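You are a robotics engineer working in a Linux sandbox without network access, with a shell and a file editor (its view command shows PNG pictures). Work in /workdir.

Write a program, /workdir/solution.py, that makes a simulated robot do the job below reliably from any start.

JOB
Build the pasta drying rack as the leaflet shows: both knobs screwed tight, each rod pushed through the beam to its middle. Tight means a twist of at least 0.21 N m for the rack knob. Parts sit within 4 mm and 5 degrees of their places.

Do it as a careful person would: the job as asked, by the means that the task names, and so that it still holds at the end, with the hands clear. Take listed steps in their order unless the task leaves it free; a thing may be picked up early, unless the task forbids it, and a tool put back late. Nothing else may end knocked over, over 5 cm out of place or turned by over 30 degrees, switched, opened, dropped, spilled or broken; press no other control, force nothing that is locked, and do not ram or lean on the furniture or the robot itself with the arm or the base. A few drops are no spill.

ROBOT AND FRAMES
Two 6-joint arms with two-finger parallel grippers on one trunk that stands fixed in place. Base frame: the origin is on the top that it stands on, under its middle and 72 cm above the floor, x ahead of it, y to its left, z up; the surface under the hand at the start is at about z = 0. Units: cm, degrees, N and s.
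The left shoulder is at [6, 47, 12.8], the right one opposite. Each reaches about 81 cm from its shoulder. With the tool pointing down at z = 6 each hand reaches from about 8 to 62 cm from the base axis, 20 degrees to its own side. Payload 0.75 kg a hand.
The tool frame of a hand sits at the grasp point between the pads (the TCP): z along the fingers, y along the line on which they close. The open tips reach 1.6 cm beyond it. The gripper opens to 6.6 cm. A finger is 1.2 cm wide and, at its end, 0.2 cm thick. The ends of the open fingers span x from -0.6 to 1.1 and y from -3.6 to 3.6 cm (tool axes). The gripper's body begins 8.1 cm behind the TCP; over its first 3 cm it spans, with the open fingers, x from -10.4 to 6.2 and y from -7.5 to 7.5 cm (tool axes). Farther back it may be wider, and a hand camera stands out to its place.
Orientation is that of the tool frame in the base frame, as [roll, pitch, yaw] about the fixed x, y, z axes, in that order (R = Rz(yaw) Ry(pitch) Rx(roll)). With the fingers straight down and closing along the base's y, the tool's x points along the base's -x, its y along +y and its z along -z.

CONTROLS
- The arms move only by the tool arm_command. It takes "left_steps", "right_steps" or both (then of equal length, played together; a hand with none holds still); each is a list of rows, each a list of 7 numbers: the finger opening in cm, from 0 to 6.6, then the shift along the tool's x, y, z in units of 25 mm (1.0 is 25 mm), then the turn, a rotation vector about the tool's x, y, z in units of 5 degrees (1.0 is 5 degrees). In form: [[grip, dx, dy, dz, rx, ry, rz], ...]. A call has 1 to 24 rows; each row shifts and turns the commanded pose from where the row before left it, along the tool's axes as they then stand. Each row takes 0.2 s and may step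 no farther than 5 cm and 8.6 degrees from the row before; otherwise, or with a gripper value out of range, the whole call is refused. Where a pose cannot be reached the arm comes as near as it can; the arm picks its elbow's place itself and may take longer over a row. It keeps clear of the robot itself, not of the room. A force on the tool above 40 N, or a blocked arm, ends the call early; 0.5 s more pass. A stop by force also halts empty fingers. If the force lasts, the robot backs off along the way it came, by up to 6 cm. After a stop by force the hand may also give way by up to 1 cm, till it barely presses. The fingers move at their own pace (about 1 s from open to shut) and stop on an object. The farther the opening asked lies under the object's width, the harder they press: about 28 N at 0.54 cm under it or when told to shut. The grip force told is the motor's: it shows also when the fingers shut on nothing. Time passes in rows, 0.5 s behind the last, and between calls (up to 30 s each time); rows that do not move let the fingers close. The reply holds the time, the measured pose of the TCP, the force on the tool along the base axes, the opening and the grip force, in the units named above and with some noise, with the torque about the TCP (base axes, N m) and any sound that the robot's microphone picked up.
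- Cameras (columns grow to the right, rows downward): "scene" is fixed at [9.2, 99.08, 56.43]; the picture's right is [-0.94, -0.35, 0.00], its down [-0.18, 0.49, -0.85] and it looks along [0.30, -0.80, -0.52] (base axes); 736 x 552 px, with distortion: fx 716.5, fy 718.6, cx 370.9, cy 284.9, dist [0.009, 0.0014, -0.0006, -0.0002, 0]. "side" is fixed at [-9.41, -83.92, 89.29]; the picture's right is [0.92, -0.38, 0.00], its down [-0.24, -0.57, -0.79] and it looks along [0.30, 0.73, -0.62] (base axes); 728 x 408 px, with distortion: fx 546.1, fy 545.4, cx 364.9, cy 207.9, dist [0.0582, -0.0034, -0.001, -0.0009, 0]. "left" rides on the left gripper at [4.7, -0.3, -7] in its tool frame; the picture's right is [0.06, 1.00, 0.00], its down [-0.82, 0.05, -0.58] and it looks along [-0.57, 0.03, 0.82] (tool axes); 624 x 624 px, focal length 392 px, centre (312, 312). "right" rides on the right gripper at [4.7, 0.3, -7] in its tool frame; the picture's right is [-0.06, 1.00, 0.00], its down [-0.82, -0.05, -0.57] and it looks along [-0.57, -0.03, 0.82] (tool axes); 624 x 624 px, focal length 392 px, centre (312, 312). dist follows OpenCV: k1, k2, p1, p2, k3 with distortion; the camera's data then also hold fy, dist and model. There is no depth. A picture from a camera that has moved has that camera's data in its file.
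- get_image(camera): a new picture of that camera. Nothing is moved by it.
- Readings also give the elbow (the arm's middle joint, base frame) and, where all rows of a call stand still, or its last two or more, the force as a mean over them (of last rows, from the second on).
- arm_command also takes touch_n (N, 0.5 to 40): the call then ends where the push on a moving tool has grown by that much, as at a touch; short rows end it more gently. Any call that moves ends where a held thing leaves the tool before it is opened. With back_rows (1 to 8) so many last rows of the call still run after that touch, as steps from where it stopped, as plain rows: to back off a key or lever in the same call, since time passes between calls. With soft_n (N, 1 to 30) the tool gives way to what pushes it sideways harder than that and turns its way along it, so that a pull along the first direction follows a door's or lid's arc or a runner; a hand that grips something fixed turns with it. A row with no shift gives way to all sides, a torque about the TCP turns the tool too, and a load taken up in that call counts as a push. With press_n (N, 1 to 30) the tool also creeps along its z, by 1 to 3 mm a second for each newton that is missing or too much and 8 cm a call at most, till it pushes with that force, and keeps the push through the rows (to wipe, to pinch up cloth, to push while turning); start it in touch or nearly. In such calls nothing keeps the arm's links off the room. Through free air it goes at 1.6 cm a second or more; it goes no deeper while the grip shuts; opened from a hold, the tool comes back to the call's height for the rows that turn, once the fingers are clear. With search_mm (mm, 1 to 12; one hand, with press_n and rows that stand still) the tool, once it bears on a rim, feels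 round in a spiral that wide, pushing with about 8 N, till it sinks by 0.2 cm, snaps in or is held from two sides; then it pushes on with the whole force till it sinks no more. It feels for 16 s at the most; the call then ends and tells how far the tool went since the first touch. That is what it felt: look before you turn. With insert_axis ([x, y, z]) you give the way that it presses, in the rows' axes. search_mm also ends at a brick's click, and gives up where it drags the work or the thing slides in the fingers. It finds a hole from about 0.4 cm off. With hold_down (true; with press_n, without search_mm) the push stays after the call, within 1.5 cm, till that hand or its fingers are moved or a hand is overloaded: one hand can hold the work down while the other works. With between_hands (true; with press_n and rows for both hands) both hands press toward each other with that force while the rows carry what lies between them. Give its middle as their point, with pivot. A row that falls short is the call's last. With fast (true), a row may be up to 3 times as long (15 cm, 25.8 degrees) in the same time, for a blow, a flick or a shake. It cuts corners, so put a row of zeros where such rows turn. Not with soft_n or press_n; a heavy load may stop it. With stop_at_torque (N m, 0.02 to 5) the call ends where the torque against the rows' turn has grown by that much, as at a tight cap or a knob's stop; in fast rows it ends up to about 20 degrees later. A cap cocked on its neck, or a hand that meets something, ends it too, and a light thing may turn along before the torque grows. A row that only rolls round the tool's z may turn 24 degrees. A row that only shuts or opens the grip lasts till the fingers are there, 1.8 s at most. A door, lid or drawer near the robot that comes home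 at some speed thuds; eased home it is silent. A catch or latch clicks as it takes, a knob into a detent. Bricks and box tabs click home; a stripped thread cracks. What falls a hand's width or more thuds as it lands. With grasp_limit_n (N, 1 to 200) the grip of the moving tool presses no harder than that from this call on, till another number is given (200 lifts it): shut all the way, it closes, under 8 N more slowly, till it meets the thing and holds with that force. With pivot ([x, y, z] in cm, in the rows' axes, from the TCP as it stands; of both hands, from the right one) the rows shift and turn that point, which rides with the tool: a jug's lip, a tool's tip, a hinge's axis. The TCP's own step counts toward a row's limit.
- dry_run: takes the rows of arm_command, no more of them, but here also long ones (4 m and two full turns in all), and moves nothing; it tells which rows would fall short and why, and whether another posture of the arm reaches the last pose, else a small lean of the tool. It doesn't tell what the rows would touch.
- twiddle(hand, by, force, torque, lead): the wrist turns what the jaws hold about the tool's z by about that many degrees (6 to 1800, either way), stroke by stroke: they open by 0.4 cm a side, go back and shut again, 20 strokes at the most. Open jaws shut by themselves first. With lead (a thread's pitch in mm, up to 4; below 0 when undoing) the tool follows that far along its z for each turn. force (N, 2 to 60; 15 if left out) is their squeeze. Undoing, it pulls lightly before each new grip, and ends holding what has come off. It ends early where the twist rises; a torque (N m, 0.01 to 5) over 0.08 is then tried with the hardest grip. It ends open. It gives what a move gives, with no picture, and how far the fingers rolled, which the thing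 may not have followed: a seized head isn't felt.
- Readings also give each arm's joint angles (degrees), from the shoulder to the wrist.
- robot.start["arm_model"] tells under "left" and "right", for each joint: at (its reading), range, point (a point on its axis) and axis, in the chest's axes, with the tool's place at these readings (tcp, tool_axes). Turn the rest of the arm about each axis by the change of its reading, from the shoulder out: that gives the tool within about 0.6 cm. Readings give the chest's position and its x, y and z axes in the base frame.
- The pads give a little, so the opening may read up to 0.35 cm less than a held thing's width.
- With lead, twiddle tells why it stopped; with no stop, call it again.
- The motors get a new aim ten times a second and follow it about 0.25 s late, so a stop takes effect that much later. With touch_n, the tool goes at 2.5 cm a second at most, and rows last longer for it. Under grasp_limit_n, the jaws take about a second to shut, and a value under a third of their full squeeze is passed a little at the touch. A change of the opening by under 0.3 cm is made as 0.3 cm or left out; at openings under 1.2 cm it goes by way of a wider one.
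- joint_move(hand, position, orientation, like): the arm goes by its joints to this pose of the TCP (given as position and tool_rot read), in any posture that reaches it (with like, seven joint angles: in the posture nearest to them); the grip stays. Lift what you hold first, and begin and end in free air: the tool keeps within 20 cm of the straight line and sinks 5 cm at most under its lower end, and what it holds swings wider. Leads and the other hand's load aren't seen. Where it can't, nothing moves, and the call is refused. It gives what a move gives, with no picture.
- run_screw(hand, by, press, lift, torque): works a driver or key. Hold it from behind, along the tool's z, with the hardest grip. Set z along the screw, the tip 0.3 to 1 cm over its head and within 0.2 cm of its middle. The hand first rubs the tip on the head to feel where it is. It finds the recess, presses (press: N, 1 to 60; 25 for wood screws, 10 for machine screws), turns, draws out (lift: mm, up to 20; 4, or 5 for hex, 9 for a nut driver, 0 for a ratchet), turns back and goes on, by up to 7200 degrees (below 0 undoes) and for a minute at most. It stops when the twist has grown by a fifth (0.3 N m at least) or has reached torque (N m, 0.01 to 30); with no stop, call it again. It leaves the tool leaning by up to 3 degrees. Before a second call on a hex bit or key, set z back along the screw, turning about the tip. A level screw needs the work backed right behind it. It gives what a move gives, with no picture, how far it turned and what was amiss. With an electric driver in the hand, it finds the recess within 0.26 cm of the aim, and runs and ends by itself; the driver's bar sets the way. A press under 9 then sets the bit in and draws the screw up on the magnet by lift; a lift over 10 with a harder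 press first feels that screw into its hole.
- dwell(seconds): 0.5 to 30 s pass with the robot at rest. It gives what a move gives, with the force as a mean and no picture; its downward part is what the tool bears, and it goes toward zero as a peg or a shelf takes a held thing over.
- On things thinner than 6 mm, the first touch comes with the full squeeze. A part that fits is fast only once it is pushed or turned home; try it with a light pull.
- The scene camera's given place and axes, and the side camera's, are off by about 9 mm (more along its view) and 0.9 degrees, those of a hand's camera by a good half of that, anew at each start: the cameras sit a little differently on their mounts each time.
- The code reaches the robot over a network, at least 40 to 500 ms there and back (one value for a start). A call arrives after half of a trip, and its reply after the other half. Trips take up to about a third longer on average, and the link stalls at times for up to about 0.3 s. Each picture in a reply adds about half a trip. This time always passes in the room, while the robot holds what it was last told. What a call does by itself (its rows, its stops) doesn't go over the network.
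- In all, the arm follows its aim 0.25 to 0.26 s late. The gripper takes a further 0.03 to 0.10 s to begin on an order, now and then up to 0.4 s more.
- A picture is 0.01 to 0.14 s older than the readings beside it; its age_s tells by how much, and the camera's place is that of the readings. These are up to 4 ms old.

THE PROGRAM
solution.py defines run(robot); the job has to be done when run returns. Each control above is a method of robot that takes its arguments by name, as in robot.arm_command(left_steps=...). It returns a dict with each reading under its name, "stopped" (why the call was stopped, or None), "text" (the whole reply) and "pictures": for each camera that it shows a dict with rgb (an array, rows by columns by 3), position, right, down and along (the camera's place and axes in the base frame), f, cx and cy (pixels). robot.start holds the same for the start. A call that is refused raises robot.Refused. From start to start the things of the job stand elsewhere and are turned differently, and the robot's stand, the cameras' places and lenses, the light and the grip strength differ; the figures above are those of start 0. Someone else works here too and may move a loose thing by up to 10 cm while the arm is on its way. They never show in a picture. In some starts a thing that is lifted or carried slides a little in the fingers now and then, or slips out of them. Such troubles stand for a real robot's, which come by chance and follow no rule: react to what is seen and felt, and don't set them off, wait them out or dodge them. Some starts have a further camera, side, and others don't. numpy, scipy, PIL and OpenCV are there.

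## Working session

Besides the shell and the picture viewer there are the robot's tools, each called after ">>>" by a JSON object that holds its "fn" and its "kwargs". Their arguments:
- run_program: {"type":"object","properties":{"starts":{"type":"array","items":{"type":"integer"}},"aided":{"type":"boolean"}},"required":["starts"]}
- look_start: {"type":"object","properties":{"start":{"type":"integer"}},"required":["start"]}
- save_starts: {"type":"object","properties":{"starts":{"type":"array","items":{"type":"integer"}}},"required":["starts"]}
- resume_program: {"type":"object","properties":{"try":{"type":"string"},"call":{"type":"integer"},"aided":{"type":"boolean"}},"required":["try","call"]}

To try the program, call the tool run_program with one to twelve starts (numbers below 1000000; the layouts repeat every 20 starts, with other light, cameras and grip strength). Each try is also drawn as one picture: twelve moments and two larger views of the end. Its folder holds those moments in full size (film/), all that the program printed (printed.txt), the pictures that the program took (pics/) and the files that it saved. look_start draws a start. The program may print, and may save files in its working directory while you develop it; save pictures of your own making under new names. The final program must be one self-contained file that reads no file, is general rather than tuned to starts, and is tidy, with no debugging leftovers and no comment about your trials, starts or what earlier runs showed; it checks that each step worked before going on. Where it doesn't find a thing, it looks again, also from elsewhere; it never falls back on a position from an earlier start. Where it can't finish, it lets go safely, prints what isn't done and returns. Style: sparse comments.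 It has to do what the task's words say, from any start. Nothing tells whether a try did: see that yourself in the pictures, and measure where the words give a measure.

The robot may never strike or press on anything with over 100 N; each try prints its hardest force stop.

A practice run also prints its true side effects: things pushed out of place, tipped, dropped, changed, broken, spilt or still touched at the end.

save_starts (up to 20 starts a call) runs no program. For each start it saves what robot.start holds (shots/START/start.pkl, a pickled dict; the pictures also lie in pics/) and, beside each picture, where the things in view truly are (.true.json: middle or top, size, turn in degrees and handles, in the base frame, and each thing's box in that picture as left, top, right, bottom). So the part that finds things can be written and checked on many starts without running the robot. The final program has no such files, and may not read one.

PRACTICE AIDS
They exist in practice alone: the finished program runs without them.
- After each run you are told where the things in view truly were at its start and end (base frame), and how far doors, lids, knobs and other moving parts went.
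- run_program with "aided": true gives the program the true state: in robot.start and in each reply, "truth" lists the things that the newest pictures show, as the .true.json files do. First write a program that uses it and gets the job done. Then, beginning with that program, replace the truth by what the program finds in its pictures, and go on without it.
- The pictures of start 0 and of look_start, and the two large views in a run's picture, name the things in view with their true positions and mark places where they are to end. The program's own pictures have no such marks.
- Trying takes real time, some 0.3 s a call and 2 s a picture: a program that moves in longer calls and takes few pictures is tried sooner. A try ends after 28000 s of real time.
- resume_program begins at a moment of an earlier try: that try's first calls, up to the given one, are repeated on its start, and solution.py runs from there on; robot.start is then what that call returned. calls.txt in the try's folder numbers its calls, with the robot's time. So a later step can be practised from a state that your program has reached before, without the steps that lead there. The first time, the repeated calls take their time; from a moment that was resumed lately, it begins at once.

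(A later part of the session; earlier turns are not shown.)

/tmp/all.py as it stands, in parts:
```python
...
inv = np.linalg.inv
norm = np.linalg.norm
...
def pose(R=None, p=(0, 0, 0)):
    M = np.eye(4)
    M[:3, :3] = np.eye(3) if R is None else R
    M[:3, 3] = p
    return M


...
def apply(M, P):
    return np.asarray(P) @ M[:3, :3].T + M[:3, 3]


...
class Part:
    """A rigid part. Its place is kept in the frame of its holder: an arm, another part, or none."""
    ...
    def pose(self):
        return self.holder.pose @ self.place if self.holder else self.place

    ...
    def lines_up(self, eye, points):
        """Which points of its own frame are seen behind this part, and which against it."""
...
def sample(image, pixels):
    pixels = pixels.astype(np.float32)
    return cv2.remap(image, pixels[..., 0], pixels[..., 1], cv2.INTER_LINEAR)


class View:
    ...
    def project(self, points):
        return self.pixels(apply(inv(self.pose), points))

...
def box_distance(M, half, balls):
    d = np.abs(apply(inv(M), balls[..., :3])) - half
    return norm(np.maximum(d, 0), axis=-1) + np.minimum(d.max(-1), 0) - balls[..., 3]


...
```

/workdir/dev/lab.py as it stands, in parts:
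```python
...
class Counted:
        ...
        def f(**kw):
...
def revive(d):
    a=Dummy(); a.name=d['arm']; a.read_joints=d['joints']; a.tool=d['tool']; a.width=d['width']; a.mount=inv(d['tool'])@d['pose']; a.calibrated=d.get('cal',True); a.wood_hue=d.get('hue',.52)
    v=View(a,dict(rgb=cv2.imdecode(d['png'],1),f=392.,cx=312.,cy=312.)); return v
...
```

```bash
cd /workdir/dev; cat > t32.py <<'EOF'
import sys; sys.path.insert(0,'/workdir/dev')
from lab import *
rng=np.random.default_rng(0)
def load(s):
    D,k,P=pickle.load(open(f'/tmp/set_{s}.pkl','rb')); return D,k,[Part(*p) for p in P]
STARTS=sorted(int(f[9:-4]) for f in glob.glob('/tmp/set_*.pkl'))
def colours(v,pts,parts,own=None):
    ok=np.ones(len(pts),bool); eye=v.pose[:3,3]
    for p in parts:
        if p is not own:
            B=inv(p.pose); h=p.half; p.half=h+.35; ok&=~p.lines_up(apply(B,eye),apply(B,pts))[0]; p.half=h
    px=v.project(pts); ok&=(sample(v.free,px[None])[0]>.99)&(apply(inv(v.pose),pts)[:,2]>2)
    return sample(v.colour,px[None])[0][ok]
def samples(v,parts):
    o={}
    rods=sorted([p for p in parts if p.kind=='rod'],key=lambda p:p.pose[1,3]); base=parts[0]
    o['rod']=np.vstack([colours(v,apply(p.pose,np.outer(np.linspace(-11,11,30),X))+np.outer(rng.uniform(-.3,.3,30),Y),[],p) for p in rods])
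    o['base']=colours(v,apply(base.pose,rng.uniform(-1,1,(200,3))*[4.8,12,0]+1.3*Z),[],base)
    o['post']=np.vstack([colours(v,apply(p.pose,rng.uniform(-1,1,(100,3))*p.half*.7),parts,p) for p in parts if p.kind in('post','beam')])
    mid=np.mean([p.pose[:3,3] for p in rods],0); F=pose(rods[0].pose[:3,:3],(*mid[:2],0))
    o['rest']=colours(v,apply(F,np.c_[rng.choice([-7.5,7.5],200),rng.uniform(-12,12,200),np.full(200,1.2)]),parts)
    pts=np.c_[rng.uniform(10,48,600),rng.uniform(-30,52,600),np.zeros(600)]
    pts=pts[box_distance(F,np.array([10,15,3]),np.c_[pts,np.zeros(600)])>0]; pts=pts[(pts[:,1]>mid[1]-14)&(norm(pts[:,:2]-[6,47],axis=1)>14)]
    o['table']=colours(v,pts,parts)
    return o
if __name__=='__main__':
  for s in STARTS:
    D,k,parts=load(s)
    for arm in('left','right'):
        S=[samples(revive(D[i]),parts) for i in k if D[i]['arm']==arm]; o={n:np.vstack([x[n] for x in S]) for n in S[0]}
        t=np.median(o['table']/o['table'].mean(1,keepdims=True),0); line='%2d %s T%s b%3d'%(s,arm[0],t,np.median(o['table']))
        for n in('table','rod','post','base','rest'):
            c=o[n]/t
            if len(c)<15: line+=' | %-4s'%n[:4]+' '*22; continue
            w=(c[:,0]-c[:,2])/(c[:,0]+c[:,2]+20); h=(c[:,0]-c[:,1])/np.maximum(c[:,0]-c[:,2],1)
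            line+=' | %-4s r%3d w%5.2f %5.2f'%(n[:4],np.median(o[n][:,0]),*np.percentile(w,[3,97] if n=='table' else [10,50]))+('' if n=='table' else ' h%.2f'%np.percentile(h,10 if n=='rest' else 90))
        print(line)
EOF
python3 t32.py
```

```text
 1 l T[0.95 1.02 1.03] b148 | tabl r141 w-0.01  0.05 | rod  r236 w 0.21  0.27 h0.50 | post r183 w 0.28  0.31 h0.51 | base r215 w 0.24  0.29 h0.50 | rest r156 w 0.20  0.27 h0.62
 1 r T[0.96 1.02 1.02] b137 | tabl r133 w-0.01  0.02 | rod  r224 w 0.19  0.24 h0.47 | post                       | base                       | rest r129 w 0.25  0.28 h0.63
 4 l T[1.02 1.02 0.96] b119 | tabl r122 w-0.03  0.13 | rod  r238 w 0.06  0.21 h0.50 | post r109 w 0.29  0.32 h0.53 | base r250 w 0.08  0.26 h0.50 | rest                      
 4 r T[1.01 1.01 0.98] b178 | tabl r180 w-0.01  0.09 | rod  r254 w 0.01  0.09 h0.42 | post r187 w 0.28  0.29 h0.51 | base r232 w 0.19  0.29 h0.49 | rest r191 w 0.18  0.22 h0.63
 6 l T[0.93 1.   1.07] b144 | tabl r136 w-0.01  0.07 | rod  r210 w 0.11  0.28 h0.52 | post r151 w 0.31  0.33 h0.53 | base r203 w 0.24  0.30 h0.51 | rest r214 w 0.25  0.31 h0.61
 6 r T[0.98 1.   1.03] b165 | tabl r161 w-0.01  0.02 | rod  r254 w 0.05  0.11 h0.31 | post                       | base                       | rest r191 w 0.26  0.30 h0.61
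 9 l T[1.03 1.   0.97] b122 | tabl r126 w-0.01  0.07 | rod  r241 w 0.18  0.23 h0.50 | post r228 w 0.26  0.29 h0.49 | base r239 w 0.23  0.28 h0.49 | rest                      
 9 r T[1.   1.01 0.99] b166 | tabl r166 w-0.02  0.05 | rod  r254 w 0.01  0.09 h0.42 | post r244 w 0.25  0.29 h0.48 | base r253 w 0.23  0.26 h0.48 | rest r189 w 0.25  0.26 h0.60
10 l T[0.96 1.03 1.01] b 95 | tabl r 91 w-0.01  0.03 | rod  r171 w 0.25  0.29 h0.52 | post r174 w 0.26  0.29 h0.50 | base r205 w 0.22  0.27 h0.51 | rest                      
10 r T[0.98 1.01 1.01] b153 | tabl r150 w-0.01  0.01 | rod  r253 w 0.18  0.24 h0.47 | post r243 w 0.26  0.28 h0.50 | base r254 w 0.20  0.26 h0.49 | rest r153 w 0.24  0.27 h0.63
12 l T[1.   1.01 0.99] b124 | tabl r129 w-0.02  0.17 | rod  r231 w 0.15  0.23 h0.49 | post r149 w 0.29  0.32 h0.52 | base r237 w 0.17  0.27 h0.49 | rest r107 w 0.25  0.27 h0.64
12 r T[0.96 1.02 1.02] b154 | tabl r147 w-0.02  0.02 | rod  r252 w 0.11  0.18 h0.45 | post                       | base r244 w 0.17  0.26 h0.47 | rest r169 w 0.22  0.27 h0.62
13 l T[1.02 1.02 0.96] b110 | tabl r112 w-0.01  0.07 | rod  r238 w 0.17  0.25 h0.50 | post r196 w 0.27  0.30 h0.49 | base r220 w 0.27  0.30 h0.49 | rest                      
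13 r T[0.96 1.02 1.01] b108 | tabl r104 w-0.02  0.02 | rod  r233 w 0.16  0.24 h0.49 | post r145 w 0.29  0.31 h0.50 | base r162 w 0.28  0.29 h0.49 | rest r138 w 0.27  0.29 h0.63
15 l T[0.98 1.   1.01] b118 | tabl r116 w-0.02  0.05 | rod  r219 w 0.06  0.22 h0.48 | post r154 w 0.29  0.32 h0.53 | base r215 w 0.15  0.26 h0.49 | rest r178 w 0.25  0.29 h0.61
15 r T[0.97 1.   1.02] b196 | tabl r191 w-0.02  0.02 | rod  r252 w 0.04  0.07 h0.58 | post r219 w 0.27  0.30 h0.52 | base r254 w 0.15  0.20 h0.44 | rest r191 w 0.24  0.27 h0.61
17 l T[0.98 0.99 1.03] b 99 | tabl r 97 w-0.02  0.05 | rod  r189 w 0.24  0.29 h0.51 | post r167 w 0.28  0.31 h0.52 | base r207 w 0.25  0.29 h0.49 | rest                      
17 r T[0.99 0.99 1.02] b169 | tabl r168 w-0.01  0.03 | rod  r254 w 0.14  0.22 h0.47 | post                       | base r243 w 0.24  0.29 h0.50 | rest r149 w 0.26  0.28 h0.63
19 l T[1.04 1.   0.96] b142 | tabl r149 w-0.01  0.04 | rod  r224 w 0.19  0.31 h0.53 | post r243 w 0.24  0.29 h0.49 | base r254 w 0.05  0.16 h0.35 | rest                      
19 r T[1.01 1.01 0.98] b198 | tabl r200 w-0.01  0.04 | rod  r254 w 0.04  0.11 h0.32 | post r254 w 0.20  0.23 h0.41 | base r254 w 0.05  0.12 h0.20 | rest r183 w 0.24  0.26 h0.62
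20 l T[1.07 1.   0.94] b102 | tabl r109 w-0.04  0.06 | rod  r242 w-0.02  0.15 h0.45 | post r167 w 0.29  0.31 h0.50 | base r197 w 0.27  0.30 h0.49 | rest r208 w 0.25  0.26 h0.61
20 r T[1. 1. 1.] b165 | tabl r165 w-0.01  0.04 | rod  r245 w 0.05  0.14 h0.44 | post                       | base                       | rest r176 w 0.21  0.26 h0.63
21 l T[1.01 1.01 0.98] b150 | tabl r152 w-0.01  0.10 | rod  r224 w 0.19  0.25 h0.51 | post r163 w 0.29  0.32 h0.50 | base r216 w 0.20  0.30 h0.49 | rest r142 w 0.23  0.29 h0.64
21 r T[1.03 1.01 0.97] b177 | tabl r183 w-0.01  0.03 | rod  r253 w 0.12  0.20 h0.46 | post                       | base                       | rest r164 w 0.26  0.29 h0.62
22 l T[0.98 1.   1.02] b127 | tabl r124 w-0.01  0.03 | rod  r226 w 0.19  0.27 h0.50 | post r208 w 0.26  0.29 h0.50 | base r246 w 0.13  0.24 h0.48 | rest                      
22 r T[0.99 1.   1.01] b161 | tabl r161 w-0.01  0.03 | rod  r239 w 0.09  0.15 h0.41 | post r232 w 0.21  0.24 h0.49 | base r241 w 0.14  0.22 h0.46 | rest r163 w 0.24  0.27 h0.62
23 l T[0.95 1.02 1.03] b106 | tabl r100 w-0.03  0.07 | rod  r235 w 0.20  0.27 h0.51 | post r179 w 0.28  0.30 h0.50 | base r198 w 0.26  0.29 h0.51 | rest                      
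23 r T[0.96 1.01 1.03] b156 | tabl r148 w-0.02  0.05 | rod  r254 w 0.10  0.15 h0.40 | post r191 w 0.29  0.31 h0.50 | base r229 w 0.26  0.29 h0.50 | rest r177 w 0.25  0.27 h0.62
24 l T[0.99 1.02 0.99] b107 | tabl r106 w-0.01  0.05 | rod  r219 w 0.23  0.29 h0.51 | post r181 w 0.28  0.30 h0.49 | base r204 w 0.28  0.30 h0.49 | rest                      
24 r T[1.02 1.02 0.97] b139 | tabl r141 w-0.01  0.04 | rod  r233 w 0.14  0.22 h0.48 | post r176 w 0.30  0.32 h0.49 | base r198 w 0.29  0.31 h0.49 | rest r144 w 0.25  0.27 h0.63
25 l T[1.04 1.   0.96] b111 | tabl r116 w-0.01  0.03 | rod  r201 w 0.23  0.29 h0.50 | post r183 w 0.28  0.30 h0.51 | base r221 w 0.25  0.29 h0.49 | rest r129 w 0.25  0.26 h0.64
25 r T[1.   1.   0.99] b133 | tabl r134 w-0.01  0.04 | rod  r238 w 0.19  0.24 h0.47 | post r224 w 0.27  0.28 h0.49 | base r230 w 0.24  0.27 h0.48 | rest r140 w 0.24  0.27 h0.63
26 l T[1.02 1.01 0.96] b148 | tabl r151 w-0.02  0.05 | rod  r241 w 0.14  0.26 h0.49 | post r217 w 0.27  0.31 h0.50 | base r252 w 0.19  0.28 h0.49 | rest r133 w 0.25  0.28 h0.62
26 r T[1.02 1.01 0.97] b181 | tabl r184 w-0.01  0.01 | rod  r254 w 0.07  0.12 h0.25 | post                       | base                       | rest r178 w 0.27  0.28 h0.61
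27 l T[1.01 1.01 0.97] b121 | tabl r121 w-0.06  0.07 | rod  r238 w 0.04  0.15 h0.46 | post r187 w 0.29  0.31 h0.49 | base r218 w 0.21  0.28 h0.49 | rest r163 w 0.24  0.26 h0.63
27 r T[0.97 1.01 1.03] b177 | tabl r171 w-0.01  0.06 | rod  r254 w 0.04  0.08 h0.53 | post r205 w 0.31  0.33 h0.51 | base r233 w 0.25  0.28 h0.50 | rest r207 w 0.23  0.26 h0.61
28 l T[0.98 1.   1.02] b138 | tabl r136 w-0.01  0.05 | rod  r212 w 0.20  0.26 h0.50 | post r178 w 0.26  0.30 h0.52 | base r218 w 0.21  0.28 h0.49 | rest r157 w 0.20  0.26 h0.61
28 r T[0.96 1.01 1.03] b161 | tabl r155 w-0.01  0.02 | rod  r243 w 0.12  0.17 h0.42 | post                       | base                       | rest r160 w 0.23  0.28 h0.62
29 l T[1.   1.01 0.99] b143 | tabl r143 w-0.01  0.04 | rod  r214 w 0.18  0.27 h0.53 | post r216 w 0.20  0.28 h0.49 | base r253 w 0.07  0.20 h0.47 | rest                      
29 r T[0.98 1.02 0.99] b171 | tabl r169 w-0.01  0.04 | rod  r219 w-0.00  0.04 h0.30 | post r222 w 0.13  0.20 h0.46 | base r223 w 0.07  0.16 h0.37 | rest r168 w 0.26  0.28 h0.60
32 l T[1.02 1.01 0.97] b133 | tabl r137 w-0.01  0.09 | rod  r212 w 0.21  0.27 h0.50 | post r212 w 0.23  0.29 h0.49 | base r245 w 0.17  0.26 h0.48 | rest r134 w 0.23  0.24 h0.62
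32 r T[0.94 1.02 1.04] b168 | tabl r156 w-0.01  0.01 | rod  r245 w 0.16  0.21 h0.45 | post                       | base                       | rest r175 w 0.24  0.27 h0.62
33 l T[1.01 1.01 0.98] b123 | tabl r124 w-0.02  0.05 | rod  r251 w 0.08  0.15 h0.44 | post r179 w 0.27  0.30 h0.51 | base r251 w 0.08  0.21 h0.47 | rest                      
33 r T[0.98 1.02 1.01] b203 | tabl r199 w-0.01  0.02 | rod  r254 w 0.02  0.04 h1.06 | post                       | base r254 w 0.07  0.17 h0.40 | rest r219 w 0.24  0.28 h0.58
```

```bash
cd /workdir; ls; wc -l src/*.py; cat dev/r.sh; cat dev/ed.py
```

```text
dev
old
pics
runs
shots
solution.py
src
start0
   90 src/a_geometry.py
  128 src/b_shapes.py
  176 src/c_vision.py
   70 src/c_zfinding.py
  240 src/d_arm.py
  157 src/d_planning.py
  355 src/e_cell.py
  536 src/f_job.py
 1752 total
#!/bin/bash
# usage: r.sh RUN  - one line of events per start
for d in $(ls -d /workdir/runs/$1_start* | sort -t t -k3 -n); do echo "--- ${d##*start}: $(grep -E "^(the |rod |calib|find|bring|a shifted|GAVE|CRASH|VERD|SOUND|real|Not done|The rack)|SLIP|blocked" $d/printed.txt | cut -c1-170 | uniq -c | sed 's/^ *1 //; s/^ *//' | head -${2:-9} | tr '\n' '|')"; done
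def sub(f,a,b):
    f='/workdir/src/'+f if '/' not in f else f
    s=open(f).read(); assert s.count(a)==1,(f,s.count(a),a); open(f,'w').write(s.replace(a,b))
def cut(f,a,b,new):
    f='/workdir/src/'+f; s=open(f).read(); i=s.index(a); j=s.index(b,i) if b else len(s); open(f,'w').write(s[:i]+new+s[j:])
```

```bash
cd /workdir; cat src/a_geometry.py src/b_shapes.py src/c_vision.py
```

```text
"""Builds the pasta drying rack: posts, beam, knobs, rods. Lengths in cm, angles in degrees."""
import contextlib
import itertools

import cv2
import numpy as np
from scipy.linalg import block_diag
from scipy.spatial.transform import Rotation

X, Y, Z = np.eye(3)
DOWN = np.diag([-1.0, 1.0, -1.0])
inv = np.linalg.inv
norm = np.linalg.norm


class Trouble(Exception):
    """A step did not work and may be tried again."""


def unit(v):
    return v / np.maximum(norm(v, axis=-1, keepdims=True), 1e-9)


def rot(vector):
    return cv2.Rodrigues(np.radians(np.asarray(vector, float)))[0]


def turn_of(R):
    return Rotation.from_matrix(R).as_rotvec(degrees=True)


def pose(R=None, p=(0, 0, 0)):
    M = np.eye(4)
    M[:3, :3] = np.eye(3) if R is None else R
    M[:3, 3] = p
    return M


def shift(*p):
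    return pose(None, np.ravel(p))


def twist(x):
    return pose(rot(x[3:]), x[:3])


def untwist(M):
    return np.r_[M[:3, 3], turn_of(M[:3, :3])]


def apply(M, P):
    return np.asarray(P) @ M[:3, :3].T + M[:3, 3]


def blend(A, B, s):
    return pose(rot(s * turn_of(B[:3, :3] @ A[:3, :3].T)) @ A[:3, :3], A[:3, 3] + s * (B - A)[:3, 3])


def square(R):
    u, _, v = np.linalg.svd(R)
    return u @ v


def heading(v):
    return np.degrees(np.arctan2(v[1], v[0]))


def angle(a, b):
    return np.degrees(np.arctan2(norm(np.cross(a, b)), np.dot(a, b)))


def swing(a, b):
    """The least rotation that takes one direction to another."""
    return rot(unit(np.cross(a, b)) * angle(a, b))


def about(point, R):
    return pose(R, point - R @ point)


def spin(axis, degrees):
    """Rotation matrices about a base axis, for an array of angles."""
    a = np.radians(degrees)
    i, j = (axis + 1) % 3, (axis + 2) % 3
    R = np.zeros(np.shape(a) + (3, 3))
    R[..., axis, axis] = 1
    R[..., i, i] = R[..., j, j] = np.cos(a)
    R[..., j, i] = np.sin(a)
    R[..., i, j] = -np.sin(a)
    return R


# Outlines. A row holds: point, tangent, the normals of the two faces that meet, rounding, kind.

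WOOD, SOCKET, HOLE, RED, PLAIN = range(5)


def edge(a, b, rounding, n1, n2, kind, step=0.4):
    count = max(4, int(norm(b - a) / step))
    points = a + np.outer((np.arange(count) + 0.5) / count, b - a)
    return np.hstack([points, np.tile(np.r_[unit(b - a), n1, n2, rounding, kind], (count, 1))])


def box_outline(size, rounding, centre=(0, 0, 0)):
    half, axes, rows = np.array(size) / 2 - rounding, np.eye(3), []
    for k, s, t in itertools.product(range(3), (-1, 1), (-1, 1)):
        n1, n2 = s * axes[k - 1], t * axes[k - 2]
        middle, along = centre + half * (n1 + n2), half * axes[k]
        rows.append(edge(middle - along, middle + along, rounding, n1, n2, WOOD, 0.4 if half[k] > 3 else 0.2))
    return np.vstack(rows)


def socket_outline(centre):
    rows = []
    for n in (X, -X, Y, -Y):
        middle, along = centre - n * 1.33 - Z * 0.2, np.cross(n, Z) * 0.9
        rows.append(edge(middle - along, middle + along, 0.2, Z, n, SOCKET, 0.15))
    return np.vstack(rows)


def ring(centre, axis, radius, kind, rounding=0.0, count=16):
    u = unit(np.cross(axis, [0.3, 0.5, 0.8]))
    a = np.arange(count) * 2 * np.pi / count
    out = np.outer(np.cos(a), u) + np.outer(np.sin(a), np.cross(axis, u))
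    return np.hstack([centre + radius * out, np.cross(axis, out), np.tile(axis, (count, 1)),
                      -out if kind == HOLE else out, np.tile([rounding, kind], (count, 1))])


def cylinder_outline(a, b, radius, kind, step=0.4):
    return np.vstack([edge(a, b, radius, 0 * X, 0 * X, kind, step), edge(b, a, radius, 0 * X, 0 * X, kind, step)])


def placed(M, rows):
    return np.hstack([apply(M, rows[:, :3]), rows[:, 3:12] @ np.kron(np.eye(3), M[:3, :3].T), rows[:, 12:]])


def contour(rows, eye):
    """The outline's points as seen from eye, their outward normals, and which of them show."""
    point, tangent, n1, n2, rounding, kind = rows[:, :3], rows[:, 3:6], rows[:, 6:9], rows[:, 9:12], rows[:, 12], rows[:, 13]
    sight = unit(eye - point)
    out = unit(np.cross(tangent, sight))
    out[np.sum(out * (n2 + n1 * (kind != HOLE)[:, None]), 1) < 0] *= -1
    face1, face2 = np.sum(sight * n1, 1), np.sum(sight * n2, 1)
    shows = (np.sum(out * n1, 1) > -0.01) & (np.sum(out * n2, 1) > -0.01)
    shows = np.where(kind == HOLE, face1 > 0.72, shows)
    shows &= (kind != SOCKET) | (face1 > 0.3) & (face2 < -0.1)
    return point + rounding[:, None] * out, out, shows


SOCKET_Y, SOCKET_DEPTH = 14.0, 2.1
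POST_LENGTH, STUD_LENGTH = 22.0, 3.9
HOLE_YS = 3.6 * np.arange(-3, 4)
ROD_LENGTH = 24.0

SIZES = {"base": (11, 32, 2.6), "beam": (2.8, 32, 2.8), "post": (2.2, 2.2, POST_LENGTH),
         "rod": (ROD_LENGTH, 1, 1), "knob": (3, 3, 2.4)}
OUTLINES = {
    "base": np.vstack([box_outline(SIZES["base"], 0.4)] +
                      [socket_outline(s * SOCKET_Y * Y + 1.3 * Z) for s in (-1, 1)]),
    "beam": np.vstack([box_outline(SIZES["beam"], 0.2)] +
                      [ring(s * SOCKET_Y * Y + 1.29 * n, n, 0.365, HOLE) for s in (-1, 1) for n in (Z, -Z)] +
                      [ring(y * Y + 1.285 * n, n, 0.535, HOLE) for y in HOLE_YS for n in (X, -X)]),
    "post": box_outline(SIZES["post"], 0.15),
    "rod": np.vstack([cylinder_outline(-11.8 * X, 11.8 * X, 0.5, WOOD)] +
                     [ring(11.9 * n, n, 0.4, WOOD, 0.1, 24) for n in (X, -X)]),
    "knob": np.vstack([ring(0.84 * Z, Z, 1.09, RED, 0.38, 48), ring(-0.08 * Z, -Z, 1.09, RED, 0.38, 48),
                       cylinder_outline(-0.08 * Z, 0.84 * Z, 1.47, RED, 0.2)]),
}


class Part:
    """A rigid part. Its place is kept in the frame of its holder: an arm, another part, or none."""

    def __init__(self, kind, place):
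        self.kind, self.place, self.holder = kind, place, None
        self.half, self.outline = np.array(SIZES[kind]) / 2, OUTLINES[kind]

    @property
    def pose(self):
        return self.holder.pose @ self.place if self.holder else self.place

    @pose.setter
    def pose(self, M):
        self.place = inv(self.holder.pose) @ M if self.holder else M

    @property
    def box(self):
        stud = Z * STUD_LENGTH / 2 * (self.kind == "post")
        return self.pose @ shift(stud), self.half + stud

    @property
    def spine(self):
        """Points along its length."""
        return apply(self.pose, np.outer(np.linspace(-1, 1, 5), self.half * np.eye(3)[np.argmax(self.half)]))

    @property
    def ghost(self):
        """Last known in mid-air, with nothing to hold it."""
        return not self.holder and self.place[2, 3] > 6

    @property
    def astray(self):
        """Not lying at the height at which its kind is laid out."""
        return np.abs(self.spine[:, 2] - LEVELS[self.kind][0]).max() > 0.35

    def hand_to(self, holder):
        M = self.pose
        self.holder = holder
        self.pose = M

    def lines_up(self, eye, points):
        """Which points of its own frame are seen behind this part, and which against it."""
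        ray = points - eye
        ray[np.abs(ray) < 1e-9] = 1e-9
        t = (np.array([-1, 1])[:, None, None] * (self.half + 0.1) - eye) / ray
        enter, leave = t.min(0).max(1), t.max(0).min(1)
        hit, nearer = (enter < leave) & (leave > 0), enter < 1 - 0.3 / norm(ray, axis=1)
        return hit & nearer, hit & ~nearer


# Seeing

# One finger as the hand camera sees it, in the tool's frame with y counted from its pad.
FINGER = np.array([[0.8, 0, 1.65], [-0.2, 0, 1.65], [-2.2, 0.5, -5.5], [-2.2, 0.5, -9],
                   [-2.2, 12, -9], [1.4, 12, -2.4], [1.4, 3.0, -2.4], [0.8, 0.2, 1.65]])


def sample(image, pixels):
    pixels = pixels.astype(np.float32)
    return cv2.remap(image, pixels[..., 0], pixels[..., 1], cv2.INTER_LINEAR)


class View:
    """One picture of a hand camera."""

    def __init__(self, arm, picture):
        self.arm, self.joints, self.rgb = arm, arm.read_joints, picture["rgb"]
        self.tool, self.width, self.pose = arm.tool, arm.width, arm.tool @ arm.mount
        self.focus, self.centre = picture["f"], np.array([picture["cx"], picture["cy"]]) - 0.5
        self.colour = cv2.GaussianBlur(self.rgb.astype(np.float32), (0, 0), 0.7)
        red, green, blue = cv2.split(self.colour)
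        self.grey, self.red = (red + green + blue) / 3, (red - green) / (red + green + 20)
        self.hue = (red - green) / np.maximum(red - blue, 1)
        warmth = (red - blue) / (red + blue + 20) + np.interp(red, [120, 200, 225, 250], [-0.13, -0.07, -0.07, 0.03])
        self.wood = (np.clip(warmth / 0.14, 0, 1) * np.clip((arm.wood_hue + 0.16 - self.hue) / 0.06, 0, 1)).astype(np.float32)
        self.free = self.clear_of_fingers(arm)

    def clear_of_fingers(self, arm):
        free = np.ones(self.grey.shape, np.uint8)
        for side in (-1, 1):
            corners = self.project(apply(arm.tool, (FINGER + Y * arm.width / 2) * [1, side, 1]))
            cv2.fillPoly(free, [corners.round().astype(np.int32)], 0)
        margin = 9 if arm.calibrated else 41
        return cv2.erode(free, np.ones((margin, margin), np.uint8)).astype(np.float32)

    def pixels(self, P):
        return self.focus * P[..., :2] / np.maximum(P[..., 2:], 0.5) + self.centre

    def project(self, points):
        return self.pixels(apply(inv(self.pose), points))

    def rays(self, pixels):
        flat = (np.asarray(pixels, float) - self.centre) / self.focus
        return unit(np.concatenate([flat, np.ones_like(flat[..., :1])], -1) @ self.pose[:3, :3].T)

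    def seek(self, pixels, normals, kinds, reach):
        """Offsets along the normals to the picture's edges; where one is sharp, where blurred, where one could be."""
        offsets = np.arange(-reach - 3, reach + 3.01, 0.5)
        grid = pixels[:, None] + normals[:, None] * offsets[:, None]
        across = normals[:, None, ::-1] * [1, -1]

        def profile(image):
            return sum(sample(image, grid + k * across) for k in (-1, 0, 1)) / 3

        def fall(values, span=3):
            return np.roll(values, span, 1) - np.roll(values, -span, 1)

        colour, wood = profile(self.colour), profile(self.wood)
        shade = fall(np.log(colour.mean(2) + 20))
        shadowed = 0.8 * np.minimum(np.abs(shade), 0.45) * np.roll(wood, 3, 1)
        coarse = np.select([kinds[:, None] == kind for kind in (WOOD, RED, PLAIN)],
                           [fall(wood) + shadowed, 2.5 * fall(profile(self.red)), 2 * np.abs(shade)], 1.5 * shade)
        free = sample(self.free, grid) > 0.99
        free &= np.roll(free, 6, 1) & np.roll(free, -6, 1) & (np.abs(offsets) <= reach)
        rows = np.arange(len(pixels))
        k = np.argmax(coarse * free * np.exp(-0.5 * (offsets / (0.8 * reach)) ** 2), 1)
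        open_view = free[:, len(offsets) // 2]
        found = open_view & free[rows, k] & (coarse[rows, k] > 0.2)
        close, step = found & (np.abs(offsets[k]) <= 1.5), fall(colour, 4)[rows, k]
        fine = np.sum(fall(colour, 2) * (step - 0.9 * step.mean(1, keepdims=True))[:, None], 2)
        k = np.argmax(np.where(np.abs(np.arange(len(offsets)) - k[:, None]) <= 3, fine, -1e9), 1)
        k = np.clip(k, 1, len(offsets) - 2)
        before, peak, after = (fine[rows, k + d] for d in (-1, 0, 1))
        found &= (peak > before) & (peak >= after)
        offsets = offsets[k] + 0.25 * (before - after) / np.where(found, before - 2 * peak + after, -1)
        return offsets, found, close & ~found, open_view

    def relative(self, part):
        """The part's pose in the camera's frame."""
        return inv(self.arm.mount) @ part.place if part.holder is self.arm else inv(self.pose) @ part.pose

    def edges_of(self, part, others, reach):
        """The part's outline rows with an edge point, these points, their normals, and the counts blurred and sought."""
        M = self.relative(part)
        points, out, shows = contour(part.outline, inv(M)[:3, 3])
        P, kinds = apply(M, points), part.outline[:, 13].copy()
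        shows &= (P[:, 2] > 2) & np.all(np.abs(self.pixels(P) - self.centre) < self.centre - 3, 1)
        if not shows.any():
            return part.outline[:0], P[:0, :2], P[:0, :2], 0, 0
        for other in others:
            if other is not part:
                back = inv(self.relative(other))
                behind, against = other.lines_up(back[:3, 3], apply(back, P))
                shows &= ~behind
                kinds[against & (kinds == WOOD)] = PLAIN
        rows, P, out, kinds = part.outline[shows], P[shows], out[shows] @ M[:3, :3].T, kinds[shows]
        if not len(rows):
            return rows, P[:, :2], P[:, :2], 0, 0
        pixels = self.pixels(P)
        normals = unit(self.pixels(P + 0.01 * rows[:, 3:6] @ M[:3, :3].T) - pixels)[:, ::-1] * [1, -1]
        normals[np.sum((self.pixels(P + 0.01 * out) - pixels) * normals, 1) < 0] *= -1
        stride = np.maximum(8 / P[:, 2:], 1)
        offsets, found, blurred, open_view = self.seek(pixels, normals * stride, kinds, reach)
        found &= (kinds != PLAIN) | (reach < 9) | (part.holder is self.arm)
        due = open_view & (kinds != PLAIN) & (kinds != HOLE)
        targets = pixels + normals * stride * offsets[:, None]
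        return rows[found], targets[found], (normals / stride)[found], np.sum(blurred & due), np.sum(due | found)


def misfit(view, part, rows, targets, normals):
    """Distances of the outline from its edge points, and their slopes for a twist of part and camera."""
    M = view.relative(part)
    points = contour(rows, inv(M)[:3, 3])[0]
    P = apply(M, points)
    depth = np.maximum(P[:, 2:], 0.5)
    slope = view.focus / depth * np.c_[normals, -np.sum(normals * P[:, :2] / depth, 1)]
    local = slope @ M[:3, :3]
    return (np.sum((view.pixels(P) - targets) * normals, 1), np.c_[local, np.radians(np.cross(points, local))],
            -np.c_[slope, np.radians(np.cross(P, slope))] * (part.holder is not view.arm))


FIXED = (1e-4,) * 6
STEADY = (0.04,) * 3 + (0.06,) * 3


def spread_about(frame, part, spread):
    """The covariance, in the part's frame, of shifts and turns that are independent in another frame."""
    M = inv(part.pose) @ frame
    carry = np.kron(np.eye(2), M[:3, :3])
    carry[:3, 3:] = np.radians(np.cross(M[:3, 3], M[:3, :3].T).T)
    return carry @ np.diag(np.square(spread)) @ carry.T


class Fit:
    """Moves parts and cameras, each within its spread, till the outlines lie on the pictures' edges."""

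    def __init__(self, views, spreads, others=(), reaches=(12, 8, 5, 3, 3)):
        parts = [thing for thing in spreads if thing not in views]
        things = parts + list(views)
        priors = [thing.pose for thing in things]
        spreads = [spreads.get(thing, STEADY) for thing in things]
        weights = block_diag(*[inv(s if np.ndim(s) == 2 else np.diag(np.square(s))) for s in spreads])
        others = list(dict.fromkeys([*parts, *others]))
        members = [(i, member) for i, part in enumerate(parts) for member in others
                   if member is part or member.holder is part and member not in parts and member.kind != "rod"]
        for reach in reaches:
            found = [(i, j, member, *view.edges_of(member, others, reach))
                     for i, member in members for j, view in enumerate(views, len(parts))]
            found = [entry for entry in found if entry[-1]]
            for scale in np.array([0.8, 0.4, 0.25, 0.17]) * reach:
                drift = np.concatenate([untwist(inv(prior) @ thing.pose) for prior, thing in zip(priors, things)])
                hessian, gradient = weights.copy(), weights @ drift
                self.matched, self.tally = {p: [p.outline[:0]] for p in others}, {p: np.zeros(2) for p in others}
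                for i, j, member, rows, targets, normals, blurred, sought in found:
                    own = rows if member is parts[i] else placed(member.place, rows)
                    error, *slopes = misfit(things[j], parts[i], own, targets, normals)
                    slopes, block = np.hstack(slopes), np.r_[6 * i:6 * i + 6, 6 * j:6 * j + 6]
                    weight = 1 / (1 + (error / scale) ** 2) ** 2 / (1 + scale ** 2)
                    hessian[np.ix_(block, block)] += slopes.T @ (slopes * weight[:, None])
                    gradient[block] += slopes.T @ (weight * error)
                    self.matched[member].append(rows[np.abs(error) < 1.0])
                    self.tally[member] += np.sum(np.abs(error) < 1.2) + blurred, sought
                steps = np.linalg.solve(hessian, -gradient).reshape(-1, 6)
                for thing, M in [(thing, thing.pose @ twist(x)) for thing, x in zip(things, steps)]:
                    thing.pose = M
        self.matched = {p: np.vstack(rows) for p, rows in self.matched.items()}
        covariance = inv(hessian)
        self.covariance = {thing: covariance[6 * i:6 * i + 6, 6 * i:6 * i + 6] for i, thing in enumerate(things)}

    def share(self, part):
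        return self.tally[part][0] / max(self.tally[part][1], 30)

    def doubt(self, part):
        return np.sqrt(np.diag(self.covariance[part]))
```

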